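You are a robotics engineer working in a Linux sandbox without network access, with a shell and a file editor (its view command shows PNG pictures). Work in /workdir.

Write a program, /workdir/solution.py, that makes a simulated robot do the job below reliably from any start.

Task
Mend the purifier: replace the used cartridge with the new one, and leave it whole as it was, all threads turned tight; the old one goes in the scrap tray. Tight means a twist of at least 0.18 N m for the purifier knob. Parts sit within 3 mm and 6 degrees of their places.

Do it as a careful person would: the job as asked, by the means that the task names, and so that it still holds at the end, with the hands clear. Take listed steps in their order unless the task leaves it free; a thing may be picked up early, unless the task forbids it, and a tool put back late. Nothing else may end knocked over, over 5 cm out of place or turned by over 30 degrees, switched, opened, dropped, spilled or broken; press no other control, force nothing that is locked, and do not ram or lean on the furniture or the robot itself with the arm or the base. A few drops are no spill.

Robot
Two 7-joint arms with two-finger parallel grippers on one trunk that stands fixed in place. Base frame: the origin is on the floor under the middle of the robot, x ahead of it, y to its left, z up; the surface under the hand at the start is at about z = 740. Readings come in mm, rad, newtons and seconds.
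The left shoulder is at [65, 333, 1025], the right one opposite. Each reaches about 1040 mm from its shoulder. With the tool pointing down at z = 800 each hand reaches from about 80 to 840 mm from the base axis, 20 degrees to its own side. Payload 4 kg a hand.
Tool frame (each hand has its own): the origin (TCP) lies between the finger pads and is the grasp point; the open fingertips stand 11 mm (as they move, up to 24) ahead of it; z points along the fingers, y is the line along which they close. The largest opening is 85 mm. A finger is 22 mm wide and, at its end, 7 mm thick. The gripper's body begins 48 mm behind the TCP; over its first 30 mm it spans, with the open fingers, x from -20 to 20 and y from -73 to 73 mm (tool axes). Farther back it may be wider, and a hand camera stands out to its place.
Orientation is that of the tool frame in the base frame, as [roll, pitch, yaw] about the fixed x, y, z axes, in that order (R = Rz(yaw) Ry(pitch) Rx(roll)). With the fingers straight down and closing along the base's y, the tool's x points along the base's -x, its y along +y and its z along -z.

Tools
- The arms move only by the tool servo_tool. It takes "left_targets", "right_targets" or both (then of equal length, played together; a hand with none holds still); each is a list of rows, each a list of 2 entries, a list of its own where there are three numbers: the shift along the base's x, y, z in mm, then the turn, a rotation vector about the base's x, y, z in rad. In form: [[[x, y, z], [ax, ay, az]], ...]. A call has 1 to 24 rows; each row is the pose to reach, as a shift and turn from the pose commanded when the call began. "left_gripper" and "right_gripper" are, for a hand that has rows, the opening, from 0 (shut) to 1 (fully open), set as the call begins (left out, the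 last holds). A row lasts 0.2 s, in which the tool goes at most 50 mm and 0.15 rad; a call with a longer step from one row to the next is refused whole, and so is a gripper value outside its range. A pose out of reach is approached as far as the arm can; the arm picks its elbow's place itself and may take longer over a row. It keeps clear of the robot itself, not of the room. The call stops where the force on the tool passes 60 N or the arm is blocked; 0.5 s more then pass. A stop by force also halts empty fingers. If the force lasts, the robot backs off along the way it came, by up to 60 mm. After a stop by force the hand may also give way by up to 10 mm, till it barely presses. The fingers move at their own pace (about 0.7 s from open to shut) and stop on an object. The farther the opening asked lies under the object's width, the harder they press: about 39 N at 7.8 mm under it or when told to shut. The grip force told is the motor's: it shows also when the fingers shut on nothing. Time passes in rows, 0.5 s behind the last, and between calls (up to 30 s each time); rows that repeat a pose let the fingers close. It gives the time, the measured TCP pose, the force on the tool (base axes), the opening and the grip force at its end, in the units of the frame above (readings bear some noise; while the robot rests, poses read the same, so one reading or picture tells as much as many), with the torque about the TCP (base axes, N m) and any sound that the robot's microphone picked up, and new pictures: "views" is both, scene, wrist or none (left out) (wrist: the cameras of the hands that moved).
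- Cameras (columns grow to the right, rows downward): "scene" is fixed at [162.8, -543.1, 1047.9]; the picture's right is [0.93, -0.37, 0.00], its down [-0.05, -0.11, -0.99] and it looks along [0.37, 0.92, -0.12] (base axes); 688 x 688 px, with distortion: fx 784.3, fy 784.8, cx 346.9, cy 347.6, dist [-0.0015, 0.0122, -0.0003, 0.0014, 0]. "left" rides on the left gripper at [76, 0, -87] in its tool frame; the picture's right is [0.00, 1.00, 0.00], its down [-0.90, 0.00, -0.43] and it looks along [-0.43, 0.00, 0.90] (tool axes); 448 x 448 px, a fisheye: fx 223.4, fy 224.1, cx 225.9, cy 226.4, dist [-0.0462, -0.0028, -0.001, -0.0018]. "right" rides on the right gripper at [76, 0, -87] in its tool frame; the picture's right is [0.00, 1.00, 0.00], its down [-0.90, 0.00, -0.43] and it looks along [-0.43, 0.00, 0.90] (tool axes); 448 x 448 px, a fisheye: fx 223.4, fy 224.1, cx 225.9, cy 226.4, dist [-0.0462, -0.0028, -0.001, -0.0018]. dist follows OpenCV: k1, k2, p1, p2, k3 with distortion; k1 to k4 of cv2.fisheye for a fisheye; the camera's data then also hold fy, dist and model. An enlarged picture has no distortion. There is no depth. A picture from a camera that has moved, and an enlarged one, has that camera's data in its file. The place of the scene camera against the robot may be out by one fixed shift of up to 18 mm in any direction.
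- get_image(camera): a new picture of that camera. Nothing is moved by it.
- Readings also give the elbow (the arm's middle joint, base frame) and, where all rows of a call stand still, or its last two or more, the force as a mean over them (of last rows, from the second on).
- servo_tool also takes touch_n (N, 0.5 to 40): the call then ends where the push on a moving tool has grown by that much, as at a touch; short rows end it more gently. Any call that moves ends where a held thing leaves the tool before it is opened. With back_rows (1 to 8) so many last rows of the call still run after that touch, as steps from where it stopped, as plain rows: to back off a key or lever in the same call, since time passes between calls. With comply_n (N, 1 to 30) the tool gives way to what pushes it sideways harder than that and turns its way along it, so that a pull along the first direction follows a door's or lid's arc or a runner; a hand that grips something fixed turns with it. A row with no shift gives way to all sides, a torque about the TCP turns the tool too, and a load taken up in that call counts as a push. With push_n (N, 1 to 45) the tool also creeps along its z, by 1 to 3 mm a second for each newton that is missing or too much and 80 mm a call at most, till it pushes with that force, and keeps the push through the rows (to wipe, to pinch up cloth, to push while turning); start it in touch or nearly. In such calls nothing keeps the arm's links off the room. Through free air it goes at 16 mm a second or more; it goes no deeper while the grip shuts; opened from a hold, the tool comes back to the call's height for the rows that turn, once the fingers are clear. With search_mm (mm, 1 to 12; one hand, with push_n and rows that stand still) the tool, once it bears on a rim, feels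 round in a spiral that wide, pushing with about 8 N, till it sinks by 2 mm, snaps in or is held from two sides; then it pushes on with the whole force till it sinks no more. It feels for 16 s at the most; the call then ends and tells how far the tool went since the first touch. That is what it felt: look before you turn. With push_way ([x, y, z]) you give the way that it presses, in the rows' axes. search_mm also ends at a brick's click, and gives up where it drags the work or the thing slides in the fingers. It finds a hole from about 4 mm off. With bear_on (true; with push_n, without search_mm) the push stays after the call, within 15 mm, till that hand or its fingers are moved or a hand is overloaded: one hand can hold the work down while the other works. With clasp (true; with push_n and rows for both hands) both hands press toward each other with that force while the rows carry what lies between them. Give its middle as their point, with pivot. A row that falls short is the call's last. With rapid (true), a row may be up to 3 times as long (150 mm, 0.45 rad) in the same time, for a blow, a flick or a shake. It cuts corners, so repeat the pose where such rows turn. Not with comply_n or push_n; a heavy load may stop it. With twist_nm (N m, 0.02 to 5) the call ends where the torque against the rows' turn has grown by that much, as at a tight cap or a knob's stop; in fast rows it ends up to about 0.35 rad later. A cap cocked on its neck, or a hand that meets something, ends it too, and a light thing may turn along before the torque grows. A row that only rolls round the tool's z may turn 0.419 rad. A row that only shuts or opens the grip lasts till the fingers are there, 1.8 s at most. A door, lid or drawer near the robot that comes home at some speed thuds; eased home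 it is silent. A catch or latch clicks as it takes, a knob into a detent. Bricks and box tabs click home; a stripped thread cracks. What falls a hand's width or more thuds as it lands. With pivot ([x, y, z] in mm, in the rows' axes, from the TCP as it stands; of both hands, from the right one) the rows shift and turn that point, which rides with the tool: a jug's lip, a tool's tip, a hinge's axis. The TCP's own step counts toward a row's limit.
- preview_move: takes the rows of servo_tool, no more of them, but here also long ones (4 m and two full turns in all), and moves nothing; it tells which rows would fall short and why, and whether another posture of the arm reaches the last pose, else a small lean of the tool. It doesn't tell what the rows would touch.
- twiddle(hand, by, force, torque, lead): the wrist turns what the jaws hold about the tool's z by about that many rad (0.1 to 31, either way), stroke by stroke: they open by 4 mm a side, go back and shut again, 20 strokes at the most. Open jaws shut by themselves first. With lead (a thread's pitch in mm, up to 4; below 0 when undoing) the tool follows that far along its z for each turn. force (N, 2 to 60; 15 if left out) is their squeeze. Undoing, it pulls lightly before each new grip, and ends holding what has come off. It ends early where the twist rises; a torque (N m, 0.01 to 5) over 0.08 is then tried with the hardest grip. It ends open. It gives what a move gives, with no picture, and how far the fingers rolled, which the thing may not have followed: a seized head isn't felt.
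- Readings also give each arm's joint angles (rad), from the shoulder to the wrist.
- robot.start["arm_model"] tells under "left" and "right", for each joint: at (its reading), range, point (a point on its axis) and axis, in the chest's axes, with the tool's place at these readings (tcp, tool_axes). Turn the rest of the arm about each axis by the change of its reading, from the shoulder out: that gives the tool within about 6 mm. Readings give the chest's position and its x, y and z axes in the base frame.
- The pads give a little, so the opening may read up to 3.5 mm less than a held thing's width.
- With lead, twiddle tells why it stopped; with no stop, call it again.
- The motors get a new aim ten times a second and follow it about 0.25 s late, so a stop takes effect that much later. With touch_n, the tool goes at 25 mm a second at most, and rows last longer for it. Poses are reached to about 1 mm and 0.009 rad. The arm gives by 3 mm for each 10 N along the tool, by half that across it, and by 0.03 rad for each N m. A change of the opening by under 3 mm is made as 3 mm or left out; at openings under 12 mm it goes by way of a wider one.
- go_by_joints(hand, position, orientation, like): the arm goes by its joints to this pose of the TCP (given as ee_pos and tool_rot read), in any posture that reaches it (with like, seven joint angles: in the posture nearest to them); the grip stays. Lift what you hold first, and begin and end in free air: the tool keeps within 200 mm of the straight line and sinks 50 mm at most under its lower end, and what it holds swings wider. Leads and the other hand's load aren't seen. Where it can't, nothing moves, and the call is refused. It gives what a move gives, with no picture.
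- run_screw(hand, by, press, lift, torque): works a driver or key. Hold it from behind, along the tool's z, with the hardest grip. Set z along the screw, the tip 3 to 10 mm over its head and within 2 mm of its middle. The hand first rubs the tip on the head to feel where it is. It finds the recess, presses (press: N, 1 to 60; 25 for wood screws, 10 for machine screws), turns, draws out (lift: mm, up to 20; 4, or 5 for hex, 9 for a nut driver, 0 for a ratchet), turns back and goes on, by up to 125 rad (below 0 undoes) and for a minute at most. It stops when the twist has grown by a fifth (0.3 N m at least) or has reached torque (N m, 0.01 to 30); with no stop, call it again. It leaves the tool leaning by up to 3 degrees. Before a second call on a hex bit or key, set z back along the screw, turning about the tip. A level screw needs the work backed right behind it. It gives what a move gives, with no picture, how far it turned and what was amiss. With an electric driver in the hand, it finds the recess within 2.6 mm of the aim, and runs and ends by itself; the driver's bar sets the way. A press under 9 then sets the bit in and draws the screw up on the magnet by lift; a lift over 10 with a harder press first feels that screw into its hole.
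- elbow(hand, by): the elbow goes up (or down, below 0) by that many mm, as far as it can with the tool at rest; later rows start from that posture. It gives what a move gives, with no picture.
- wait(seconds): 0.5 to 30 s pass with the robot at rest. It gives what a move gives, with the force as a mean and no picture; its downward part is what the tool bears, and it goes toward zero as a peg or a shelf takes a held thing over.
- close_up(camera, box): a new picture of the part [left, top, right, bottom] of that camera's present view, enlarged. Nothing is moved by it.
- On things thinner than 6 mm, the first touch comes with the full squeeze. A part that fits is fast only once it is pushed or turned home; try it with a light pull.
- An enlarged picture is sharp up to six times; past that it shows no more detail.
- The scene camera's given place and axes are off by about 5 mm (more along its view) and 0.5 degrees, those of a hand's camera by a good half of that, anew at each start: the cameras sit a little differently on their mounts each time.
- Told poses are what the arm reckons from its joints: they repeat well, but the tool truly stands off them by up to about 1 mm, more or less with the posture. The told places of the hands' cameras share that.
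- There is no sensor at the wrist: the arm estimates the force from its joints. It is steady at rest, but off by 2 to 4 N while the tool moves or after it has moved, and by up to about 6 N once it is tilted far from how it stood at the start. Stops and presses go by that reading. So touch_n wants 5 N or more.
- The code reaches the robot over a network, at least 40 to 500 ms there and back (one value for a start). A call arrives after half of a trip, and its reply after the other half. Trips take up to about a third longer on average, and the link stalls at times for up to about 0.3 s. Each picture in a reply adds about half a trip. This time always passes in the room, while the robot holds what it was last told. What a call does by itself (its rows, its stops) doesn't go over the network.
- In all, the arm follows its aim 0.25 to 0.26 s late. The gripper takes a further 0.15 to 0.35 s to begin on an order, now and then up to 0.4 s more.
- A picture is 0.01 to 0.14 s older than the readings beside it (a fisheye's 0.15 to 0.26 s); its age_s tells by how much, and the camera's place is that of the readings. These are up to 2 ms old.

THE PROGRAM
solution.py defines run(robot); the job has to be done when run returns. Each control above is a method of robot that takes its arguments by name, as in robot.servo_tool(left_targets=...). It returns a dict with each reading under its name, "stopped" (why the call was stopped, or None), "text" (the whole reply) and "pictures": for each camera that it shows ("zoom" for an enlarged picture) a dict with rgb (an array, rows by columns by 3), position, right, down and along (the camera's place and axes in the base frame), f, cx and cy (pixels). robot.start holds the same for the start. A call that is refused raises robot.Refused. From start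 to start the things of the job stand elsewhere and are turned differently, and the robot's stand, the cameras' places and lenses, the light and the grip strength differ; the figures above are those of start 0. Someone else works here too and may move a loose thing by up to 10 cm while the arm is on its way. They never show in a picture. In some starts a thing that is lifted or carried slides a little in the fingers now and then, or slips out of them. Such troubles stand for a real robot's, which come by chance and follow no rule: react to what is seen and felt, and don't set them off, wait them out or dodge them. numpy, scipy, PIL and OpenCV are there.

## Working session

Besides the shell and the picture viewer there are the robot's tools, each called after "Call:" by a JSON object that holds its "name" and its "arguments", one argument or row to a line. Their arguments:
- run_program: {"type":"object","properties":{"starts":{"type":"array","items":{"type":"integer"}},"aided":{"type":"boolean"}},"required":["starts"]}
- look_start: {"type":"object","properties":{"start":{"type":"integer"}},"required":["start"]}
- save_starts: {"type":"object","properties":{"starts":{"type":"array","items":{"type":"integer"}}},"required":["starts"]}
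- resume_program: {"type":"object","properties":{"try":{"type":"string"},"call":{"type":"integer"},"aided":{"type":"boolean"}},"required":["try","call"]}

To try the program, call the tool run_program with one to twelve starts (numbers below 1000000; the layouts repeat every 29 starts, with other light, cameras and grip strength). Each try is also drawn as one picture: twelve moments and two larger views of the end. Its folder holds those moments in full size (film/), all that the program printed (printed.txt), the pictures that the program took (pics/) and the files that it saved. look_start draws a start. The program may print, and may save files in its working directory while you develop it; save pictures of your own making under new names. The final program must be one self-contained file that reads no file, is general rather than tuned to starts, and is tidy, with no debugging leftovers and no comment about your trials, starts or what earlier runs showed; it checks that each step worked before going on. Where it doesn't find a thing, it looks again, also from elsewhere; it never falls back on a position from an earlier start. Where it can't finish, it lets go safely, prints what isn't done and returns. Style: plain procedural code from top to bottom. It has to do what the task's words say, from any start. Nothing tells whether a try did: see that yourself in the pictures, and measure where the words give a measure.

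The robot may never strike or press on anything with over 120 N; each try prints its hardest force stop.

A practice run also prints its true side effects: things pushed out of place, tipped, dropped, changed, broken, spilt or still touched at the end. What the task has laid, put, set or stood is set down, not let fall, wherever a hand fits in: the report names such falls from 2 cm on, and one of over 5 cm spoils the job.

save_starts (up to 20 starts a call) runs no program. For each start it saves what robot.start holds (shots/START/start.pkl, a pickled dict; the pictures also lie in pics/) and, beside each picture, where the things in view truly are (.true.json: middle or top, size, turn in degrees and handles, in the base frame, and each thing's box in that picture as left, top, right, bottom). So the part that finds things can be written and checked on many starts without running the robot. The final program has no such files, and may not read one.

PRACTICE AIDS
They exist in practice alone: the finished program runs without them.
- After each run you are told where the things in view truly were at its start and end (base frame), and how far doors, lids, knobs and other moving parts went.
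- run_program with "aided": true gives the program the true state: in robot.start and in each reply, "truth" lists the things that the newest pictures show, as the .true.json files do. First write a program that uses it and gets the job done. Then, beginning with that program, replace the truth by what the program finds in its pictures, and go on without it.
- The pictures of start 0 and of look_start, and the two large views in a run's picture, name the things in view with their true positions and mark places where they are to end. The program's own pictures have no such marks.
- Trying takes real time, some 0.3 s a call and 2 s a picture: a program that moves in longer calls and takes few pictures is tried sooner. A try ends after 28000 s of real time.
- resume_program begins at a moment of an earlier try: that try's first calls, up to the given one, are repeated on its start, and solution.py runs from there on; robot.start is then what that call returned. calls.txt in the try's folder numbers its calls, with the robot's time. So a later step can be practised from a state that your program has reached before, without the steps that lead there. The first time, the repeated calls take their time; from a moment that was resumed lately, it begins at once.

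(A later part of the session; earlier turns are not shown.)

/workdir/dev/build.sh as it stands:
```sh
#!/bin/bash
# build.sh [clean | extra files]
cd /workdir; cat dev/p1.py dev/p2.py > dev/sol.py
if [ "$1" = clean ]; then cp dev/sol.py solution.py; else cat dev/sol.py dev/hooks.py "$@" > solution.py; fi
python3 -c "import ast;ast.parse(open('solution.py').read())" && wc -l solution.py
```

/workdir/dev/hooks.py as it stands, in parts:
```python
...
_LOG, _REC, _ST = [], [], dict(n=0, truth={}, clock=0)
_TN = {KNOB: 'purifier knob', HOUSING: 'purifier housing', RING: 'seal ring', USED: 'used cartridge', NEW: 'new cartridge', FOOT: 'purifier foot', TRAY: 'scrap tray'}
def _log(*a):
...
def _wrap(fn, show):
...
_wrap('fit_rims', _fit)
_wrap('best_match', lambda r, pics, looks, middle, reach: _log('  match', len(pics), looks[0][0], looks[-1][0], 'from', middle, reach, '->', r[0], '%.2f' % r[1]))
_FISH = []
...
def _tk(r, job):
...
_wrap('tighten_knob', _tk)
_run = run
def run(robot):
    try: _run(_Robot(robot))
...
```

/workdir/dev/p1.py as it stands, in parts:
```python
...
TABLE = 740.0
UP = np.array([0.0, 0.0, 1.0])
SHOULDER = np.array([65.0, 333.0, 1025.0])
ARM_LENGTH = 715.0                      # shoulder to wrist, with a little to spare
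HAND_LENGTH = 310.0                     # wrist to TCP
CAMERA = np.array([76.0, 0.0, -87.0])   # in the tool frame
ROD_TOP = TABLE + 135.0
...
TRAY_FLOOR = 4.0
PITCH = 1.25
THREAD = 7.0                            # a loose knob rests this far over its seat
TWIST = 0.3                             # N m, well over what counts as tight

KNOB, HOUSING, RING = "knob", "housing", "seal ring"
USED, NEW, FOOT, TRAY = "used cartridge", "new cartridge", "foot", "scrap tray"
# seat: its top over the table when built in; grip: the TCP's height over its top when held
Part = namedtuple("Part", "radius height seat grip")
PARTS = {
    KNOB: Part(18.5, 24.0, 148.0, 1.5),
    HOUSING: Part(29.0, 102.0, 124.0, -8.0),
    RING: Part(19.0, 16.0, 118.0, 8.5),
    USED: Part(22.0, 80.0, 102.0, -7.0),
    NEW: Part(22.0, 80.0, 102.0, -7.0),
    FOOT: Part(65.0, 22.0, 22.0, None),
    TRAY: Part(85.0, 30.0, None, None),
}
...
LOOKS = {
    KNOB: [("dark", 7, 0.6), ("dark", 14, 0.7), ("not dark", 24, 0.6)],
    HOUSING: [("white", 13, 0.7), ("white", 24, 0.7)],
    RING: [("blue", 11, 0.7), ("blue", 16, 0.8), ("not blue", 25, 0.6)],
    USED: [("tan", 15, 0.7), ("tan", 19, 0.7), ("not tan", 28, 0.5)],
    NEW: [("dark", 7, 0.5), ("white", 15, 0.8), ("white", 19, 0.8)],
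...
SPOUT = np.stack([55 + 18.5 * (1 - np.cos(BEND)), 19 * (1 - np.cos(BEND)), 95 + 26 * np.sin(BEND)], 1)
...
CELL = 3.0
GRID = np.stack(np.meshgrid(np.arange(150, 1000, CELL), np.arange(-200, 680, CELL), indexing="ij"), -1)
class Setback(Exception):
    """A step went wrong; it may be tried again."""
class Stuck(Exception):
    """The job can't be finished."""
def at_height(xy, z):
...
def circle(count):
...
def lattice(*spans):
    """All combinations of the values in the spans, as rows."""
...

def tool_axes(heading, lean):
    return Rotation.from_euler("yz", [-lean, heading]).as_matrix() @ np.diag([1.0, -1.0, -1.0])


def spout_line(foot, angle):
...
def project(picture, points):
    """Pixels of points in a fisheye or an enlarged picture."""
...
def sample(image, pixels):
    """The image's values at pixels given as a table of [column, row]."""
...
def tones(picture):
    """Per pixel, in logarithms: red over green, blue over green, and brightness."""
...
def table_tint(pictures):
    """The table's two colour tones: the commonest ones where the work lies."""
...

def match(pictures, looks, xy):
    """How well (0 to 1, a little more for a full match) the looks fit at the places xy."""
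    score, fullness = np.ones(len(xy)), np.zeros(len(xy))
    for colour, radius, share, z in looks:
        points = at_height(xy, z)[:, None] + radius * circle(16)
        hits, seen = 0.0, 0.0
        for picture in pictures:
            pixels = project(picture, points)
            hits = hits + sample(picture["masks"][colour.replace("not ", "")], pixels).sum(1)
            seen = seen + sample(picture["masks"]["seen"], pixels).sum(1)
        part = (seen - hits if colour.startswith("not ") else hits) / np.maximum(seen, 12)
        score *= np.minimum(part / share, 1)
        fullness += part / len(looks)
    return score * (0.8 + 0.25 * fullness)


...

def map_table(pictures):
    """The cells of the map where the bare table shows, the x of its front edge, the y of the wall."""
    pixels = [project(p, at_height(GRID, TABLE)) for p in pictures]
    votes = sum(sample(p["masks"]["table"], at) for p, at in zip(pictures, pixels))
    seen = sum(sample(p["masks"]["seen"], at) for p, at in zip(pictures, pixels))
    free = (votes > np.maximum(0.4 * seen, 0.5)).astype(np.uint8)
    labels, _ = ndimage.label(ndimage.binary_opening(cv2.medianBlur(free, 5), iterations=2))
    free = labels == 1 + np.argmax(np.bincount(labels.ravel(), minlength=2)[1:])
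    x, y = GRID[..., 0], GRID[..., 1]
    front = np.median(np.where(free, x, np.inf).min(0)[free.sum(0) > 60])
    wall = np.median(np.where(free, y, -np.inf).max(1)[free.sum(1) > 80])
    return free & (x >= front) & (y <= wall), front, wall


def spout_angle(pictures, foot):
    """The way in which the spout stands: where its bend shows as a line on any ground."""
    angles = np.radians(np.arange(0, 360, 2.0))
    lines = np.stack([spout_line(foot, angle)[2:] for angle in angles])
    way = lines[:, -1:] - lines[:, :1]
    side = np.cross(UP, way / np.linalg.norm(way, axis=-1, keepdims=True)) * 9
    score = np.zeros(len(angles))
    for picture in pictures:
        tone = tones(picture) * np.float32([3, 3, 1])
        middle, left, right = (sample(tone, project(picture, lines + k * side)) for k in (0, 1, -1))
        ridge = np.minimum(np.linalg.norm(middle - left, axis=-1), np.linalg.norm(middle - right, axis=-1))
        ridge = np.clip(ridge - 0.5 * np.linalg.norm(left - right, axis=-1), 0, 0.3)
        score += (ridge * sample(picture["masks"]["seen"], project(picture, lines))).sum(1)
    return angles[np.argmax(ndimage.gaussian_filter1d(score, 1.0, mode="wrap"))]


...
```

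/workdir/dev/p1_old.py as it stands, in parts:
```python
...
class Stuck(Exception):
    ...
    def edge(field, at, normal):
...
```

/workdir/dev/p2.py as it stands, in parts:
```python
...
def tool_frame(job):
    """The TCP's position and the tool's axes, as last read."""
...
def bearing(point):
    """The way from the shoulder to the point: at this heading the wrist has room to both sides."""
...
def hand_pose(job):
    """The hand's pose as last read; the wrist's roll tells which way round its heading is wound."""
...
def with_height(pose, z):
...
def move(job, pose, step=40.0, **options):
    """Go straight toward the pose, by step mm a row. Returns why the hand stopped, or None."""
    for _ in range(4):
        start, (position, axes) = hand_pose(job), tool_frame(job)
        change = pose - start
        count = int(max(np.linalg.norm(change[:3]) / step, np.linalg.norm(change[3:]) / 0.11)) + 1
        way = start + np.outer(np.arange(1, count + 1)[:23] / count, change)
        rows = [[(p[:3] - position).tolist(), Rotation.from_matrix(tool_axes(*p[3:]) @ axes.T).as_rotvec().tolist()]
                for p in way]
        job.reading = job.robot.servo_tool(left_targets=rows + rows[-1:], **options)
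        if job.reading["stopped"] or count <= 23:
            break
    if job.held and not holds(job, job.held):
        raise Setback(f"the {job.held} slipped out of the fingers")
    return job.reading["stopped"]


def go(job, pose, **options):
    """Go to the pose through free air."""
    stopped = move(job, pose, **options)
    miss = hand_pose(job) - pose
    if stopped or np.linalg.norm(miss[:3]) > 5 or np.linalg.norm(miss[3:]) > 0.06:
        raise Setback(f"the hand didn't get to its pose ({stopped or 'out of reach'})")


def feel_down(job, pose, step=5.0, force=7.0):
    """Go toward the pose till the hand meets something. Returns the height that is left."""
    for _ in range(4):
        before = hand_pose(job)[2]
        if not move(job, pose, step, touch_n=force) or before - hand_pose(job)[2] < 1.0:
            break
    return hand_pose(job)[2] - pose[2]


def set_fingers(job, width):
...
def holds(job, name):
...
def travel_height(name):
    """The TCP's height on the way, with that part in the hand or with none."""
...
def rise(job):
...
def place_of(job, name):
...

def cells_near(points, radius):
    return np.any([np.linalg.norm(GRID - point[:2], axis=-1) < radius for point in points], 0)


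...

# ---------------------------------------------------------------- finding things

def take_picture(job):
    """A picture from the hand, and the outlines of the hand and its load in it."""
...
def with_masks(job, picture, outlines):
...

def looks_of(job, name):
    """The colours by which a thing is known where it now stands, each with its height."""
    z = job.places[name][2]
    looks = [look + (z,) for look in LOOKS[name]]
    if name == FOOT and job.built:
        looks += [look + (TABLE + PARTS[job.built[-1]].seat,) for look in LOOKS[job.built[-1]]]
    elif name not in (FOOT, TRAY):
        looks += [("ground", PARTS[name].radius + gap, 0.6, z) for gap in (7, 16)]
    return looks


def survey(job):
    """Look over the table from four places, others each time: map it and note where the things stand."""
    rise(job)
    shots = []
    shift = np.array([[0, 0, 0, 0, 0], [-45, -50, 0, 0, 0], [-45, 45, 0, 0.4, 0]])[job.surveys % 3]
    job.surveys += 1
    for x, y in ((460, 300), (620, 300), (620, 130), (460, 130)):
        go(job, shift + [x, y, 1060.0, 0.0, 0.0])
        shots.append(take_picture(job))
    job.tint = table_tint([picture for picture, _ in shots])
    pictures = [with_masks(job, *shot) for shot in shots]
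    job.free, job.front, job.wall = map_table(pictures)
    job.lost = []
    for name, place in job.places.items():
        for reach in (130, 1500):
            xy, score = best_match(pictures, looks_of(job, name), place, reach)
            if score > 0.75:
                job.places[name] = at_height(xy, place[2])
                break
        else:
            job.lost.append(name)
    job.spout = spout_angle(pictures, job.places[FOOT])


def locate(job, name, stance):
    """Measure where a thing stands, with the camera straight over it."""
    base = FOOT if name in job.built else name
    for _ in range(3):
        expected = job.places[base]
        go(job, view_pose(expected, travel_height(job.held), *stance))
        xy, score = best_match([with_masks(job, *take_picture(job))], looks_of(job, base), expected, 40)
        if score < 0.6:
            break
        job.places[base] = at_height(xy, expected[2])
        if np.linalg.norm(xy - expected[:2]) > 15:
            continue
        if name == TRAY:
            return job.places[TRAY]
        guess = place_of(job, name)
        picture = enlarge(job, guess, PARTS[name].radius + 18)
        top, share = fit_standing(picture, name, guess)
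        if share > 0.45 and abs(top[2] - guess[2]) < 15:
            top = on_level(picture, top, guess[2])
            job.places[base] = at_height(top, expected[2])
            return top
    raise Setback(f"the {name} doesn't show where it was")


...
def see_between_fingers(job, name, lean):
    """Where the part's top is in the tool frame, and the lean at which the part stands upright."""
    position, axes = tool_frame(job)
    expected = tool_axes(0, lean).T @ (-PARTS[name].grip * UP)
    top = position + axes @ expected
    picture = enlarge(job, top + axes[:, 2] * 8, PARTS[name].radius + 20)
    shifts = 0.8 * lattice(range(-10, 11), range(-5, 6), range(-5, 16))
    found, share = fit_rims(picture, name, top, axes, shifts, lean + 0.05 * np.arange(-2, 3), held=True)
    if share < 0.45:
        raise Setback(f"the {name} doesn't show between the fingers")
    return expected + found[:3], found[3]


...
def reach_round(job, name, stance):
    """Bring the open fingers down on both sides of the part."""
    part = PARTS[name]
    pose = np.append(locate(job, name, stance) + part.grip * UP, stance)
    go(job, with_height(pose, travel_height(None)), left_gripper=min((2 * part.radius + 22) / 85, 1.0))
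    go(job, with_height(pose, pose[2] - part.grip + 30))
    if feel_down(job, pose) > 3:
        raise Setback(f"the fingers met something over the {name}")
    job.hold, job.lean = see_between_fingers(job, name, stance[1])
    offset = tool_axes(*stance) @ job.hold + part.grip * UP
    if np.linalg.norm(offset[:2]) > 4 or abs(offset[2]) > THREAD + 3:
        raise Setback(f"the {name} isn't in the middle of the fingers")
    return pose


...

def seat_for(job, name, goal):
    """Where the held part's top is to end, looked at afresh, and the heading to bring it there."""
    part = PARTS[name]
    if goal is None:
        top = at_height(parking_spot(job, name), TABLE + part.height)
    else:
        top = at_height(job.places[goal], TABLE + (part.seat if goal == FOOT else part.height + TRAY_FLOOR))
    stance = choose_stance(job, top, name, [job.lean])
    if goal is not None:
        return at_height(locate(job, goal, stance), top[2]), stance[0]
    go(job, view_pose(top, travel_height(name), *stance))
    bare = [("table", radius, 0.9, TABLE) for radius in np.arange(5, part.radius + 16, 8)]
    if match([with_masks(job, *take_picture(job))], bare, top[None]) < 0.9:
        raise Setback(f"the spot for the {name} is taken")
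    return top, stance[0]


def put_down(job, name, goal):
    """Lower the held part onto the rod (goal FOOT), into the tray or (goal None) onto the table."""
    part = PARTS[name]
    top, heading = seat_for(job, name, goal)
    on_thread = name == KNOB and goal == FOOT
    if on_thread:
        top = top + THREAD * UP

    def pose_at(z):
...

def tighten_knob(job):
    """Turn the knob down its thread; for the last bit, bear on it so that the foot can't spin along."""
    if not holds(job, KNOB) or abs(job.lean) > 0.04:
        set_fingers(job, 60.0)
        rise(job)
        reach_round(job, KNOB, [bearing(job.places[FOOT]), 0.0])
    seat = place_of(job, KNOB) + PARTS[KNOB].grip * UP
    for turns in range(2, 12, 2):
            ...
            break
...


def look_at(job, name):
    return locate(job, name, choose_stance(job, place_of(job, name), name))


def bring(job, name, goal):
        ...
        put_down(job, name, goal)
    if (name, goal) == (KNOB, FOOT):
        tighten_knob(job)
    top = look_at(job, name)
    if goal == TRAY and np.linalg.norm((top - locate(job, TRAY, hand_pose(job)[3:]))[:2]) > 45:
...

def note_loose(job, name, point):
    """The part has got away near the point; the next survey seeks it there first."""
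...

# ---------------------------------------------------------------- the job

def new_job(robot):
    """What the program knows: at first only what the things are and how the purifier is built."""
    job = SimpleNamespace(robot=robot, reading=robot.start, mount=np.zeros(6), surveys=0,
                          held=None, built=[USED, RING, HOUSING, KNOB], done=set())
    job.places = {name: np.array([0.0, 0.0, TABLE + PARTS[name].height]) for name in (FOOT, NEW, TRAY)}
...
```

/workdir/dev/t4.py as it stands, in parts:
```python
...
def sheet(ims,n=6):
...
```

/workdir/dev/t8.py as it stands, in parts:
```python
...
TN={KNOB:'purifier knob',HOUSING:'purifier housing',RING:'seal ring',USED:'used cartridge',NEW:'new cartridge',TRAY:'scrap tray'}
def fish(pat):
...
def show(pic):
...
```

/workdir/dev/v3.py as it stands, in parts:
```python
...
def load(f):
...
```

```bash
cd /workdir && python3 - <<'E'
import pickle,glob,numpy as np
s=pickle.load(open(sorted(glob.glob('shots/*/start.pkl'))[0],'rb'))
m=s['arm_model']['left']; 
J=m['joints'] if isinstance(m,dict) and 'joints' in m else m
for j in J: print(j if not isinstance(J,dict) else (j,J[j]))
E
cat > dev/t11.py <<'E'
from t8 import *
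ims=[]
for run,name in (('018_start38',NEW),('018_start39',HOUSING),('018_start41',HOUSING)):
    F=[f for f in fish('runs/'+run) if abs(f['tcp'][0][2]-1060)<3][-4:]
    for f in F[:3]:
        t=f['truth'].get(TN[name]) or [g['truth'][TN[name]] for g in F if TN[name] in g['truth']][0]
        pic=with_masks(SimpleNamespace(**f),*f['shot']); c=np.clip(project(pic,np.array(t['centre'],float)).astype(int),70,378)
        ims+=[cv2.resize(x[c[1]-70:c[1]+70,c[0]-70:c[0]+70],(250,250),interpolation=cv2.INTER_CUBIC) for x in (pic['rgb'][...,::-1],show(pic))]
    print(t)
sheet(ims,6)
E
python3 dev/t11.py
```

```text
('at', [1.0266, 0.32411, 1.3933, 1.5228, -0.31486, 1.55771, -2.78013])
('range', [[-3.05433, 3.05433], [-2.19911, 2.19911], [-3.05433, 3.05433], [0.03491, 2.53073], [-3.05433, 3.05433], [-2.04204, 2.04204], [-3.05433, 3.05433]])
('point', [[60.0, 330.0, -128.4], [64.6, 332.8, 0.0], [104.7, 278.8, 199.4], [141.5, 215.8, 396.9], [338.7, 283.6, 392.6], [437.8, 320.9, 391.5], [438.0, 321.4, 224.0]])
('axis', [[0.0, 0.0, -1.0], [0.8556, 0.5177, 0.0], [0.1649, -0.2724, 0.9479], [-0.3319, 0.8897, 0.3134], [0.9356, 0.3528, -0.0107], [-0.3528, 0.9357, 0.0039], [0.0008, 0.0045, -1.0]])
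('slides', [False, False, False, False, False, False, False])
('tcp', [438.1, 322.1, 82.0])
('tool_axes', [[-1.0, 0.0009, -0.0008], [0.0009, 1.0, 0.0045], [0.0008, 0.0045, -1.0]])
{'name': 'new cartridge', 'centre': [594.0, 171.0, 762.0], 'size': [44.0, 44.0, 80.0], 'yaw': -22.0, 'tilt': 90, 'foot_top_z': [735.0, 789.0]}
{'name': 'purifier housing', 'centre': [485.0, 115.0, 769.0], 'size': [58.0, 58.0, 102.0], 'yaw': 3.0, 'tilt': 90, 'foot_top_z': [739.0, 799.0]}
{'name': 'purifier housing', 'centre': [565.0, 93.0, 820.0], 'size': [58.0, 58.0, 102.0], 'yaw': -103.0, 'tilt': 2, 'foot_top_z': [767.0, 872.0]}
```

View /workdir/dev/a.png

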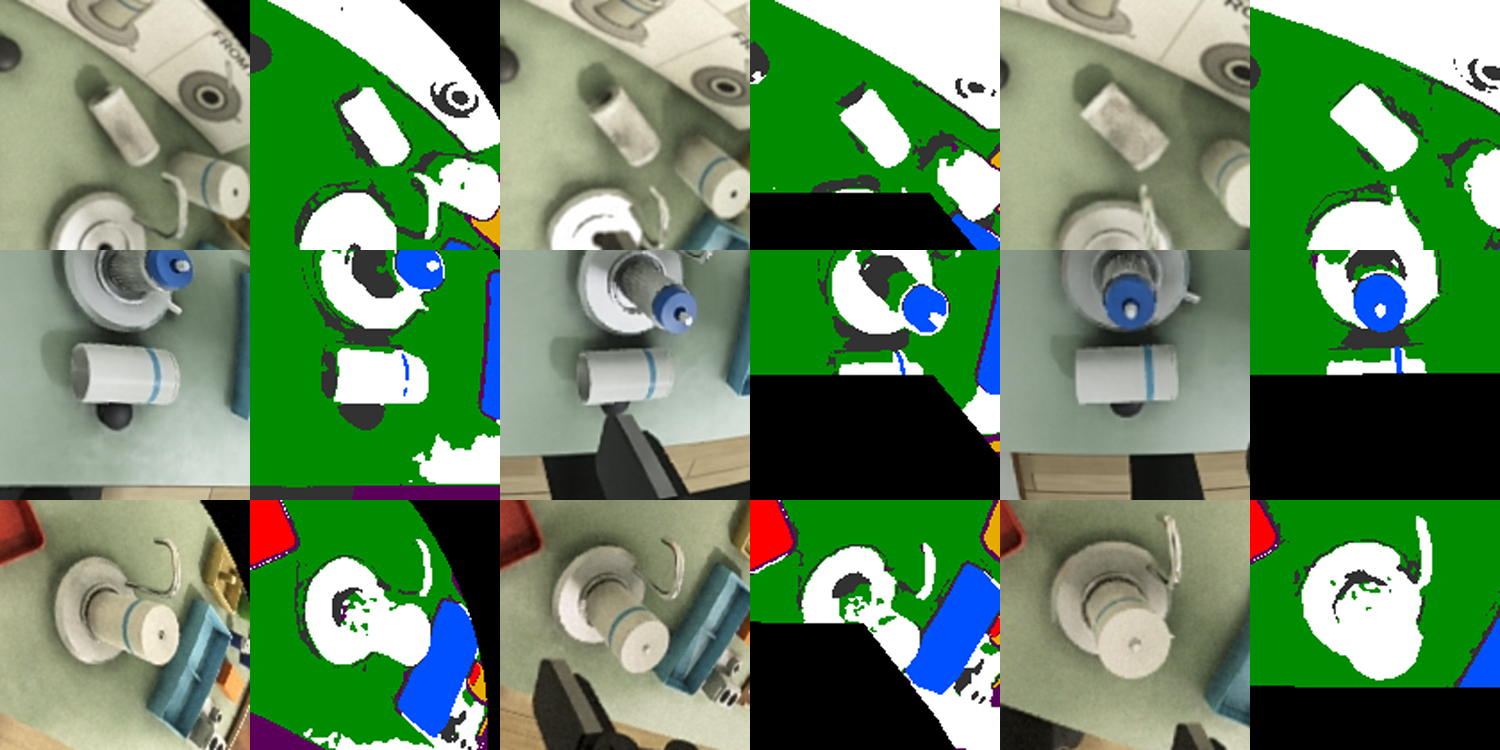

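```bash
cd /workdir && cp dev/p1.py dev/p1_b.py && cp dev/p2.py dev/p2_b.py && python3 - <<'E'
s=open('dev/p1.py').read()
s=s.replace('''TWIST = 0.3                             # N m, well over what counts as tight
''','''TIGHT = 0.18                            # N m
TIP = -0.7                              # the lean at which the hand takes a part to tip it up
''')
a=s.index('def match(pictures'); b=s.index('def map_table(')
s=s[:a]+'''def on_circles(looks, z):
    """Looks with points in place of their radii."""
    return [(colour, radius * circle(16) + z * UP, share) for colour, radius, share in looks]


def lying_looks(name, angle):
    """The colours in and round a part that lies on its side, along the angle."""
    part = PARTS[name]
    half, spread = part.height / 2, np.linspace(-1, 1, 4)
    inside = lattice((half - 3) * spread, (part.radius - 3) * spread)
    beside = lattice((half - 3) * spread, [-part.radius - 5, part.radius + 5])
    beyond = lattice([-1.1 * half - 5, 1.1 * half + 5], (part.radius - 3) * spread)
    looks = [(part.colour, inside, 0.6), ("not ground", inside, 0.8), ("ground", beside, 0.4), ("ground", beyond, 0.4)]
    turn = Rotation.from_euler("z", angle)
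    return [(colour, turn.apply(at_height(xy, TABLE + part.radius)), share) for colour, xy, share in looks]


def match(pictures, looks, xy):
    """How well (0 to 1, a little more for a full match) the looks fit at the places xy."""
    score, fullness = np.ones(len(xy)), np.zeros(len(xy))
    for colour, offsets, share in looks:
        points = at_height(xy, 0)[:, None] + offsets
        hits, seen = 0.0, 0.0
        for picture in pictures:
            pixels = project(picture, points)
            hits = hits + sample(picture["masks"][colour.replace("not ", "")], pixels).sum(1)
            seen = seen + sample(picture["masks"]["seen"], pixels).sum(1)
        part = (seen - hits if colour.startswith("not ") else hits) / np.maximum(seen, 0.75 * len(offsets))
        score *= np.minimum(part / share, 1)
        fullness += part / len(looks)
    return score * (0.8 + 0.25 * fullness)


def best_match(pictures, looks, cells):
    """The place among the map's cells where the looks fit best, and its score."""
    xy = GRID[::2, ::2][cells[::2, ::2]]
    if not len(xy):
        return np.zeros(2), 0.0
    steps = np.linspace(-0.35, 0.35, 33) * max(np.abs(offsets[:, :2]).max() for _, offsets, _ in looks)
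    near = xy[np.argmax(match(pictures, looks, xy))] + lattice(steps, steps)
    score = match(pictures, looks, near)
    return np.average(near, 0, np.maximum(score - score.max() + 0.05, 0)), score.max()


def find_lying(pictures, name, cells):
    """Where among the cells a part lies on its side: its middle, the angle of its axis, the score."""
    angles = np.radians(np.arange(0, 180, 7.5))
    places, scores = zip(*(best_match(pictures, lying_looks(name, angle), cells) for angle in angles))
    middle = places[np.argmax(scores)]
    weights = np.maximum(np.array(scores) - max(scores) + 0.03, 0) * (np.linalg.norm(places - middle, axis=1) < 15)
    return at_height(middle, TABLE + PARTS[name].radius), np.angle(weights @ np.exp(2j * angles)) / 2, max(scores)


'''+s[b:]
s=s.replace('"radius height seat grip")','"radius height seat grip colour")')
for n,c in (("KNOB: Part(18.5, 24.0, 148.0, 1.5","dark"),("HOUSING: Part(29.0, 102.0, 124.0, -8.0","white"),("RING: Part(19.0, 16.0, 118.0, 8.5","blue"),("USED: Part(22.0, 80.0, 102.0, -7.0","tan"),("NEW: Part(22.0, 80.0, 102.0, -7.0","white"),("FOOT: Part(65.0, 22.0, 22.0, None","white"),("TRAY: Part(85.0, 30.0, None, None","red")):
    assert n in s; s=s.replace(n+")",n+', "%s")'%c)
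s=s.replace('''def tool_axes(heading, lean):''','''def way(angle):
    return np.array([np.cos(angle), np.sin(angle), 0.0])


def cells_near(points, radius):
    return np.any([np.linalg.norm(GRID - point[:2], axis=-1) < radius for point in points], 0)


def tool_axes(heading, lean):''')
s=s.replace('''    way = lines[:, -1:] - lines[:, :1]
    side = np.cross(UP, way / np.linalg.norm(way, axis=-1, keepdims=True)) * 9''','''    chords = lines[:, -1:] - lines[:, :1]
    side = np.cross(UP, chords / np.linalg.norm(chords, axis=-1, keepdims=True)) * 9''')
open('dev/p1.py','w').write(s)

s=open('dev/p2.py').read()
s=s.replace('''        way = start + np.outer''','''        path = start + np.outer''').replace("for p in way]","for p in path]")
a=s.index('def go(job'); b=s.index('def feel_down(')
s=s[:a]+'''def go(job, pose, **options):
    """Go to the pose through free air."""
    for _ in range(2):
        stopped = move(job, pose, **options)
        miss = hand_pose(job) - pose
        if stopped or abs(job.reading["left_force"][2]) > 15:
            raise Setback(f"the hand met something on its way ({stopped})")
        if np.linalg.norm(miss[:3]) < 3 and np.linalg.norm(miss[3:]) < 0.04:
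            return
    raise Setback("the hand didn't reach its pose")


'''+s[b:]
a=s.index('def cells_near('); b=s.index('# ---------------------------------------------------------------- finding things')
s=s[:a]+'''def cells_of_things(job, margin):
    return np.any([cells_near([place], PARTS[name].radius + margin) for name, place in job.places.items()], 0)


def reliefs(job, spared=()):
    """How high things may stand within each of the MARGINS, but for those at the spared places.

    What is neither bare table nor a known thing is taken to rise steeply from its edge.
    """
    unknown = ~job.free & ~cells_of_things(job, 15)
    heights = np.where(unknown, 45 + 2 * CELL * ndimage.distance_transform_edt(unknown), 0.0)
    heights[GRID[..., 0] < job.front] = 0.0
    heights[GRID[..., 1] > job.wall] = 500.0
    things = [(spout_line(job.places[FOOT], job.spout), 8.0, TABLE + SPOUT[:, 2].max() + 4),
              ([job.places[FOOT]], PARTS[HOUSING].radius, ROD_TOP)]
    things += [([place], PARTS[name].radius, place[2]) for name, place in job.places.items()]
    for points, radius, top in things:
        cells = cells_near(points, radius)
        heights[cells] = np.maximum(heights[cells], top - TABLE)
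    for place in spared:
        heights[cells_near([place], PARTS[HOUSING].radius + 4)] = 0.0
    return np.stack([ndimage.maximum_filter(heights, 2 * int(margin / CELL) + 1) for margin in MARGINS])


def hand_outline(name):
    """Points all through the hand that is open round the part, the fingers' ends first."""
    inner = PARTS[name].radius + 10
    boxes = [[(-11, 11), (inner, inner + 12), (-10, 21)]] + [[(-16, 16), (inner, inner + 28), (-45, -12)]] + HAND
    halves = [lattice(*(np.linspace(low, high, int((high - low) / 15) + 2) for low, high in box)) for box in boxes]
    points = [np.concatenate([half, half * [1, -1, 1]]) for half in halves]
    return points[0], np.concatenate(points[1:])


def view_pose(point, z, heading, lean):
    """The pose at the height z that puts the camera straight over the point."""
    return np.append(at_height(point - tool_axes(heading, lean) @ CAMERA, z), [heading, lean])


def awkwardness(job, heights, outline, pose):
    """What speaks against coming down into the pose: tight reach, near things, a setback there."""
    axes = tool_axes(*pose[3:])
    places = [pose[:3], at_height(pose, travel_height(HOUSING if pose[2] > TABLE + 60 else KNOB))]
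    if 0 <= pose[4] < 0.5:
        places.append(view_pose(pose[:3], travel_height(job.held), *pose[3:])[:3])
    spans = np.linalg.norm(places - HAND_LENGTH * axes[:, 2] - SHOULDER, axis=1)
    turn = abs(pose[3] - bearing(pose))
    if spans.min() < ARM_SPAN[0] or spans.max() > ARM_SPAN[1] or turn > 2.5:
        return np.inf
    tips, body = (np.concatenate([place + points @ axes.T for place in places[::2]]) for points in outline)
    tips[:, 2] = np.maximum(tips[:, 2], TABLE + 20)      # they may come near the bare table
    points = np.concatenate([tips, body])
    cells = np.clip(((points[:, :2] - GRID[0, 0]) / CELL).round().astype(int), 0, np.array(GRID.shape[:2]) - 1)
    gap = np.maximum(points[:, 2] - TABLE - heights[:, cells[:, 0], cells[:, 1]], MARGINS[:, None] - 4).min()
    setbacks = sum(np.linalg.norm((pose - other) * [1, 1, 0, 100, 100]) < 60 for other in job.setbacks)
    return 30 * np.exp(-gap / 7) + turn + 5 * setbacks


def choose_stance(job, top, name, leans=(0.0, 0.15, 0.3, 0.45)):
    """Heading and lean for handling the part with its top there."""
    heights, outline, point = reliefs(job, [top]), hand_outline(name), top + PARTS[name].grip * UP
    stances = lattice(bearing(top) + np.arange(-1.6, 1.9, 0.1), leans)
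    costs = [awkwardness(job, heights, outline, np.append(point, stance)) + 20 * abs(stance[1]) for stance in stances]
    if np.isinf(min(costs)):
        raise Stuck(f"the {name} is out of reach")
    return stances[np.argmin(costs)]


def parking_pose(job, name, z, leans):
    """A pose over a free spot of the table where the hand has room at all these leans; it has the first."""
    taken = cells_near(spout_line(job.places[FOOT], job.spout), 25.0) | cells_of_things(job, 5)
    room = CELL * ndimage.distance_transform_edt(job.free & ~taken)
    usable = (room > PARTS[name].radius + 12) & (np.linalg.norm(GRID - SHOULDER[:2], axis=-1) < 650)
    drawback = 0.3 * np.maximum(75 - room, 0) + 0.012 * np.linalg.norm(GRID - job.places[FOOT][:2], axis=-1)
    heights, outline, options = reliefs(job), hand_outline(name), []
    while usable.any() and len(options) < 500:
        best = np.argmin(drawback[usable])
        spot = at_height(GRID[usable][best], z)
        for heading in bearing(spot) + np.arange(-1.6, 1.9, 0.2):
            poses = [np.append(spot, [heading, lean]) for lean in leans]
            cost = drawback[usable][best] + sum(awkwardness(job, heights, outline, pose) for pose in poses)
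            options.append((cost, poses[0]))
        usable &= ~cells_near([spot], 25)
    cost, pose = min(options, key=lambda option: option[0], default=(np.inf, None))
    if np.isinf(cost):
        raise Stuck(f"the table has no free spot for the {name}")
    return pose


'''+s[b:]
a=s.index('def looks_of('); b=s.index('def survey(')
s=s[:a]+'''def looks_of(job, name):
    """The colours by which a thing is known where it now stands."""
    z = job.places[name][2]
    looks = on_circles(LOOKS[name], z)
    if name == FOOT and job.built:
        looks += on_circles(LOOKS[job.built[-1]], TABLE + PARTS[job.built[-1]].seat)
    elif name not in (FOOT, TRAY):
        looks += on_circles([("ground", PARTS[name].radius + gap, 0.6) for gap in (7, 16)], z)
    return looks


def look_down(job, point, stance):
    """A picture with the camera straight over the point."""
    go(job, view_pose(point, travel_height(job.held), *stance))
    return [with_masks(job, *take_picture(job))]


'''+s[b:]
s=s.replace("best_match(pictures, looks_of(job, name), place, reach)","best_match(pictures, looks_of(job, name), cells_near([place], reach))")
s=s.replace('''    job.spout = spout_angle(pictures, job.places[FOOT])
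''','''    job.spout = spout_angle(pictures, job.places[FOOT])
    return pictures
''')
s=s.replace('''        go(job, view_pose(expected, travel_height(job.held), *stance))
        xy, score = best_match([with_masks(job, *take_picture(job))], looks_of(job, base), expected, 40)
''','''        xy, score = best_match(look_down(job, expected, stance), looks_of(job, base), cells_near([expected], 40))
''')
s=s.replace("range(-5, 6), range(-5, 16))","range(-5, 6), range(-15, 16, 2))")
s=s.replace("abs(offset[2]) > THREAD + 3:","abs(offset[2]) > 14:")
a=s.index('def seat_for('); b=s.index('def put_down(')
s=s[:a]+'''def seat_for(job, name, goal):
    """Where the held part's top is to end, looked at afresh, and the heading to bring it there."""
    part = PARTS[name]
    if goal is not None:
        top = at_height(job.places[goal], TABLE + (part.seat if goal == FOOT else part.height + TRAY_FLOOR))
        stance = choose_stance(job, top, name, [job.lean])
        return at_height(locate(job, goal, stance), top[2]), stance[0]
    pose = parking_pose(job, name, TABLE + part.height + part.grip, [job.lean])
    bare = on_circles([("table", radius, 0.9) for radius in np.arange(5, part.radius + 12, 8)], TABLE)
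    if match(look_down(job, pose[:3], pose[3:]), bare, pose[None]) < 0.9:
        raise Setback(f"the spot for the {name} is taken")
    return at_height(pose, TABLE + part.height), pose[3]


'''+s[b:]
a=s.index('def tighten_knob('); b=s.index('def look_at(')
s=s[:a]+'''def run_knob_down(job):
    """Turn the knob down its thread till it meets the housing."""
    if not holds(job, KNOB) or abs(job.lean) > 0.04:
        set_fingers(job, 60.0)
        rise(job)
        reach_round(job, KNOB, [bearing(job.places[FOOT]), 0.0])
    seat = place_of(job, KNOB) + PARTS[KNOB].grip * UP
    for turns in range(2, 10, 2):
        job.reading = job.robot.twiddle(hand="left", by=4 * np.pi, force=20, torque=0.08, lead=PITCH)
        if job.reading["stopped"]:
            break
        go(job, np.append(seat + max(THREAD - turns * PITCH, 0) * UP, [hand_pose(job)[3], 0.0]))
    go(job, np.append(seat, [bearing(seat) + 0.4, 0.0]), left_gripper=60 / 85)
    if see_between_fingers(job, KNOB, 0.0)[0][2] < PARTS[KNOB].grip - THREAD / 2:
        job.done.remove((KNOB, FOOT))
        raise Setback("the knob stopped short of its seat")


def tighten_knob(job):
    """Turn the knob on by small steps till its twist is well over tight.

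    The hand bears on it meanwhile, or the foot would spin on the table.
    """
    idle, twists = job.reading["left_torque"][2], []
    set_fingers(job, 0.0)
    if not holds(job, KNOB):
        raise Setback("the fingers didn't shut on the knob")
    push = 0.33 * job.reading["left_gripper_force"]
    while len(twists) < 16 and (len(twists) < 4 or np.mean(twists[-4:]) < 2 * TIGHT):
        job.reading = job.robot.servo_tool(left_targets=[[[0, 0, 0], [0, 0, -0.017 * i]] for i in (1, 2, 3)],
                                           push_n=push)
        twists.append(job.reading["left_torque"][2] - idle)
    set_fingers(job, 60.0)
    rise(job)
    if np.mean(twists[-4:]) < TIGHT:
        raise Setback("the knob doesn't feel tight")


'''+s[b:]
s=s.replace('''    if (name, goal) == (KNOB, FOOT):
        tighten_knob(job)''','''    if (name, goal) == (KNOB, FOOT):
        run_knob_down(job)
        tighten_knob(job)''')
a=s.index('def note_loose('); b=s.index('# ---------------------------------------------------------------- the job')
s=s[:a]+'''def release(job):
    """Lower what the hand holds till it bears on something, open the fingers and take them clear."""
    name = job.held
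    if name and holds(job, name):
        feel_down(job, with_height(hand_pose(job), TABLE + 18), step=3.0)
    job.held = None
    set_fingers(job, 2 * PARTS[name].radius + 20 if name else 85.0)
    rise(job)


def stands(job, name, on_rod):
    """Whether the part stands upright on the rod, or else on the table where it was last seen."""
    if on_rod and name not in job.built:
        job.built.append(name)
    try:
        look_at(job, name)
    except Setback:
        if on_rod:
            job.built.remove(name)
            job.done.discard((name, FOOT))
        return False
    if on_rod:
        job.places.pop(name, None)
    return True


def see_lying(job, name, pictures):
    """The middle of a part that lies on its side, and the way in which its top points."""
    cells = ndimage.binary_dilation(job.free, iterations=12) & ~cells_of_things(job, 0)
    middle, _, score = find_lying(pictures, name, cells)
    if score > 0.6:
        job.free |= cells_near([middle], PARTS[name].height / 2 + 10)
        pictures = look_down(job, middle, choose_stance(job, at_height(middle, ROD_TOP), name))
        middle, angle, score = find_lying(pictures, name, cells_near([middle], 30))
    if score < 0.75:
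        raise Setback(f"the {name} doesn't show anywhere")
    ends = np.array([angle, angle + np.pi])
    if name == HOUSING:         # its blue band is near its top
        bands = [at_height(middle, TABLE + 58) + np.outer(np.arange(18, 29), way(end)) for end in ends]
        tone = sample(tones(pictures[0]), project(pictures[0], np.array(bands))).mean(1)
        return middle, ends[np.argmax(tone[:, 1] - tone[:, 0])]
    return middle, ends[np.argmax([(middle - job.fell_from) @ way(end) for end in ends])]


def tip_up(job, name, middle, angle):
    """Stand a lying part up, or one that stands on its head (angle None) on its side.

    Where the leaning hand has no room for that, the part is only laid in a better place.
    """
    part = PARTS[name]
    foot_end = max(part.height - 15, 24.0)          # from the fingers to the part's lower end
    low = at_height(middle, TABLE + max(part.radius, 27.0))
    if angle is None:
        poses = [np.append(low, [bearing(low) + turn, TIP]) for turn in np.arange(-2.4, 2.5, 0.2)]
    else:
        job.free |= cells_near([middle + shift * part.height * way(angle) for shift in (-0.4, 0, 0.4)], part.radius + 12)
        headings = bearing(low) + (np.array([angle + np.pi, angle]) - bearing(low)) % (2 * np.pi) - np.pi
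        poses = [np.append(low + (foot_end - part.height / 2) * way(angle), [headings[0], TIP])]
        poses += [np.append(low, [heading, 0.0]) for heading in headings]
    heights, outline = reliefs(job), hand_outline(name)
    pose = min(poses, key=lambda pose: awkwardness(job, heights, outline, pose) + 15 * (pose[4] != TIP))
    upright = angle is not None and pose[4] == TIP
    lean = TIP + np.pi / 2 if pose[4] == TIP else 0.0
    goal = parking_pose(job, name, TABLE + foot_end, [lean]) if upright else parking_pose(job, name, low[2], [lean, TIP])
    if angle is not None and np.cos(pose[3] - angle) < 0:
        goal[3] -= np.pi * np.sign(goal[3] - bearing(goal))
    go(job, with_height(pose, travel_height(None)), left_gripper=(2 * part.radius + 18) / 85)
    if feel_down(job, pose) > 4:
        raise Setback(f"the fingers met something over the {name}")
    set_fingers(job, 0.0)
    if not holds(job, name):
        raise Setback(f"the fingers didn't shut on the {name}")
    job.held = name
    try:
        rise(job)
        go(job, with_height(goal, travel_height(name)))
    finally:
        release(job)
    job.fell_from = goal[:3] - 100 * way(goal[3]) * (np.sign(np.cos(pose[3] - angle)) if angle is not None else 1)
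    job.places[name] = at_height(goal, TABLE + part.height)


def recover(job, name=None):
    """Get the hand clear, look over the table again, and see that the part is held or stands upright."""
    if job.held and not holds(job, job.held):
        job.fell_from = tool_frame(job)[0]
        job.places[name] = at_height(job.fell_from, TABLE + PARTS[name].height)
        job.held = None
    if not job.held:
        set_fingers(job, 85.0)
    for _ in range(5):
        if name and not job.held and name not in job.built:
            job.places.setdefault(name, at_height(job.fell_from, TABLE + PARTS[name].height))
        pictures = survey(job)
        if not name or job.held:
            return
        if name in job.places and name not in job.lost and stands(job, name, False):
            return
        job.places.pop(name, None)
        if stands(job, name, True):
            return
        tip_up(job, name, *see_lying(job, name, pictures))
    raise Setback(f"the {name} won't stand up")


def persist(job, step, *arguments):
    """Do the step; after a setback, recover and try it again."""
    for attempt in range(6):
        try:
            if attempt:
                recover(job, *arguments[:1])
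            return step(job, *arguments)
        except (Setback, job.robot.Refused) as setback:
            reason = str(setback)
            job.setbacks.append(hand_pose(job))
            print("Setback:", reason)
    raise Stuck(reason)


def let_go(job):
    """Stand what the hand holds on the table, or else on what lies under it, and take the hand clear."""
    with suppress(Setback, Stuck, job.robot.Refused):
        if job.held:
            rise(job)
            put_down(job, job.held, None)
    with suppress(Setback, job.robot.Refused):
        release(job)


'''+s[b:]
s=s.replace("surveys=0,\n","surveys=0, setbacks=[], fell_from=np.zeros(3),\n")
open('dev/p2.py','w').write(s)
s=open('dev/p1.py').read()
s=s.replace('''ARM_LENGTH = 715.0                      # shoulder to wrist, with a little to spare
''','''ARM_SPAN = (340.0, 715.0)               # shoulder to wrist, with a little to spare
''')
s=s.replace('''KNOB, HOUSING, RING = ''','''# One half of the hand behind its fingers, as boxes in the tool frame: body, camera, plug, wrist.
HAND = [[(-20, 20), (0, 74), (-80, -48)], [(30, 102), (0, 25), (-110, -72)],
        [(-72, -20), (0, 30), (-120, -78)], [(-55, 55), (0, 55), (-250, -130)]]
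MARGINS = np.array([0, 6, 12, 18, 27])

KNOB, HOUSING, RING = ''')
open('dev/p1.py','w').write(s)
s=open('dev/hooks.py').read()
s=s.replace("lambda r, pics, looks, middle, reach: _log('  match', len(pics), looks[0][0], looks[-1][0], 'from', middle, reach, '->'","lambda r, pics, looks, cells: len(looks[-1][1]) != 8 and _log('  match', len(pics), looks[0][0], looks[-1][0], cells.sum(), '->'")
s=s.replace("_run = run\n","""_wrap('find_lying', lambda r, pics, name, cells: _log('LYING', name, r[0], '%.0f %.2f' % (np.degrees(r[1]), r[2]), _ST['truth'].get(_TN[name])))
_wrap('see_lying', lambda r, job, name, pics: _log('TOP toward %.0f' % np.degrees(r[1])))
_wrap('parking_pose', lambda r, job, name, z, leans: _log('PARK', name, r))
_wrap('tip_up', lambda r, *a: _log('TIPPED'))
_wrap('run_knob_down', lambda r, job: _tk(r, job))
_run = run
""")
open('dev/hooks.py','w').write(s)
E
dev/build.sh
cat > dev/t12.py <<'E'
from t8 import *
ims=[]
for d in sorted(glob.glob(sys.argv[1])):
    try: F=pickle.load(open(d+'/fish.pkl','rb'))
    except Exception: continue
    job=SimpleNamespace(held=None,built=[USED,RING,HOUSING,KNOB],setbacks=[]); job.places={n:np.array([0,0,TABLE+PARTS[n].height]) for n in (FOOT,NEW,TRAY)}
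    job.tint=table_tint([f['shot'][0] for f in F[:4]]); pics=[with_masks(job,*f['shot']) for f in F[:4]]
    job.free,job.front,job.wall=map_table(pics); t=time.time()
    for n in job.places: job.places[n][:2]=best_match(pics,looks_of(job,n),cells_near([job.places[n]],1500))[0]
    job.spout=spout_angle(pics,job.places[FOOT]); out=[]
    def st(n,leans=(0,.15,.3,.45)):
        top=place_of(job,n); s=choose_stance(job,top,n,leans); c=awkwardness(job,reliefs(job,[top]),hand_outline(n),np.append(top+PARTS[n].grip*UP,s)); out.append('%s %.1f/%.2f c%.0f'%(n[:4],s[0]-bearing(top),s[1],c))
    for n in (KNOB,HOUSING,RING):
        st(n); job.built.pop(); job.held=n; p=parking_pose(job,n,TABLE+PARTS[n].height+PARTS[n].grip,[0]); job.places[n]=at_height(p,TABLE+PARTS[n].height); job.held=None
    st(USED); job.places[USED]=at_height(job.places[TRAY],824); job.built.pop(); out.append('|')
    im=np.dstack([np.clip(reliefs(job)[0]*1.5,0,255)]*3).astype('u1'); im[job.free&(im[...,0]==0)]=(0,70,0); ims.append(cv2.resize(im[::-1,::-1][50:240,40:250],None,fx=1.4,fy=1.4))
    for n in (USED,NEW,RING,HOUSING,KNOB): st(n)
    print(d[9:],*out,'t %.1f'%(time.time()-t))
sheet(ims[:15],5)
E
python3 dev/t12.py 'runs/01[48]_*'
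```

```text
1086 solution.py
start0 knob 0.0/0.00 c0 hous 0.0/0.00 c0 seal 0.0/0.00 c0 used 0.0/0.00 c1 | used 0.0/0.00 c1 new  -1.4/0.00 c3 seal -0.7/0.00 c2 hous 0.0/0.00 c0 knob 0.0/0.00 c2 t 3.0
start16 knob 0.3/0.00 c0 hous 0.1/0.00 c0 seal 0.3/0.00 c0 used 0.0/0.00 c1 | used 0.0/0.00 c1 new  0.3/0.30 c4 seal 0.4/0.00 c2 hous 0.0/0.00 c0 knob -0.2/0.00 c2 t 3.1
start27 knob 0.0/0.00 c0 hous 0.0/0.00 c0 seal 0.0/0.00 c0 used 0.0/0.00 c1 | used 0.0/0.00 c1 new  0.5/0.45 c5 seal 0.0/0.00 c2 hous 0.0/0.00 c0 knob 0.0/0.00 c2 t 3.1
start3 knob 0.0/0.00 c0 hous 0.0/0.00 c0 seal 0.0/0.00 c0 used 0.0/0.00 c1 | used 0.0/0.00 c1 new  0.4/0.00 c1 seal 0.0/0.00 c2 hous 0.0/0.00 c0 knob 0.2/0.00 c2 t 3.3
start4 knob 0.0/0.00 c0 hous 0.0/0.00 c0 seal 0.2/0.00 c0 used 0.0/0.00 c1 | used 0.0/0.00 c1 new  0.8/0.00 c2 seal 0.0/0.00 c2 hous -0.1/0.00 c0 knob 0.0/0.00 c2 t 3.4
start6 knob 0.3/0.00 c0 hous 0.4/0.00 c1 seal 0.5/0.00 c1 used 0.2/0.00 c1 | used -1.6/0.15 c2 new  -0.6/0.00 c2 seal -0.8/0.00 c3 hous 0.0/0.00 c1 knob 1.2/0.00 c3 t 3.2
start33 knob 0.2/0.00 c0 hous 0.0/0.00 c0 seal 0.2/0.00 c0 used 0.0/0.00 c1 | used 0.0/0.00 c1 new  0.9/0.00 c2 seal -0.2/0.00 c2 hous 0.0/0.00 c0 knob 0.0/0.00 c2 t 3.2
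start34 knob 0.1/0.00 c0 hous 0.0/0.00 c0 seal 0.1/0.00 c0 used 0.0/0.00 c1 | used 0.0/0.00 c1 new  -0.6/0.00 c1 seal -0.4/0.00 c5 hous -0.6/0.00 c1 knob 0.7/0.00 c2 t 3.2
start37 knob 0.0/0.00 c0 hous 0.0/0.00 c0 seal 0.0/0.00 c0 used 0.0/0.00 c1 | used 0.0/0.00 c1 new  0.1/0.00 c0 seal -1.5/0.00 c6 hous 0.0/0.00 c0 knob -0.3/0.00 c4 t 3.2
start38 knob 0.0/0.00 c0 hous 0.0/0.00 c0 seal 0.2/0.00 c0 used 0.0/0.00 c1 | used 0.0/0.00 c1 new  -0.7/0.00 c10 seal -0.2/0.00 c10 hous 0.0/0.00 c1 knob 0.5/0.00 c2 t 3.2
start39 knob 0.0/0.00 c0 hous 0.0/0.00 c0 seal 0.0/0.00 c0 used 0.0/0.00 c1 | used 0.0/0.00 c1 new  -0.7/0.15 c1 seal 0.0/0.00 c2 hous 0.1/0.00 c0 knob 0.0/0.00 c2 t 3.0
start41 knob 0.0/0.00 c0 hous 0.0/0.00 c0 seal 0.0/0.00 c0 used 0.0/0.00 c1 | used 0.0/0.00 c1 new  0.1/0.00 c0 seal -0.9/0.00 c3 hous 0.0/0.00 c0 knob 0.0/0.00 c2 t 3.1
start42 knob -0.1/0.00 c0 hous 0.0/0.00 c0 seal -0.1/0.00 c0 used -0.2/0.00 c1 | used 0.0/0.00 c1 new  0.7/0.15 c2 seal 1.0/0.00 c3 hous 0.5/0.00 c1 knob 0.1/0.00 c2 t 2.9
start44 knob 0.0/0.00 c0 hous 0.0/0.00 c0 seal 0.0/0.00 c0 used 0.0/0.00 c1 | used 0.0/0.00 c1 new  -0.8/0.00 c1 seal 0.9/0.00 c4 hous -0.2/0.00 c1 knob 0.9/0.00 c5 t 2.9
```

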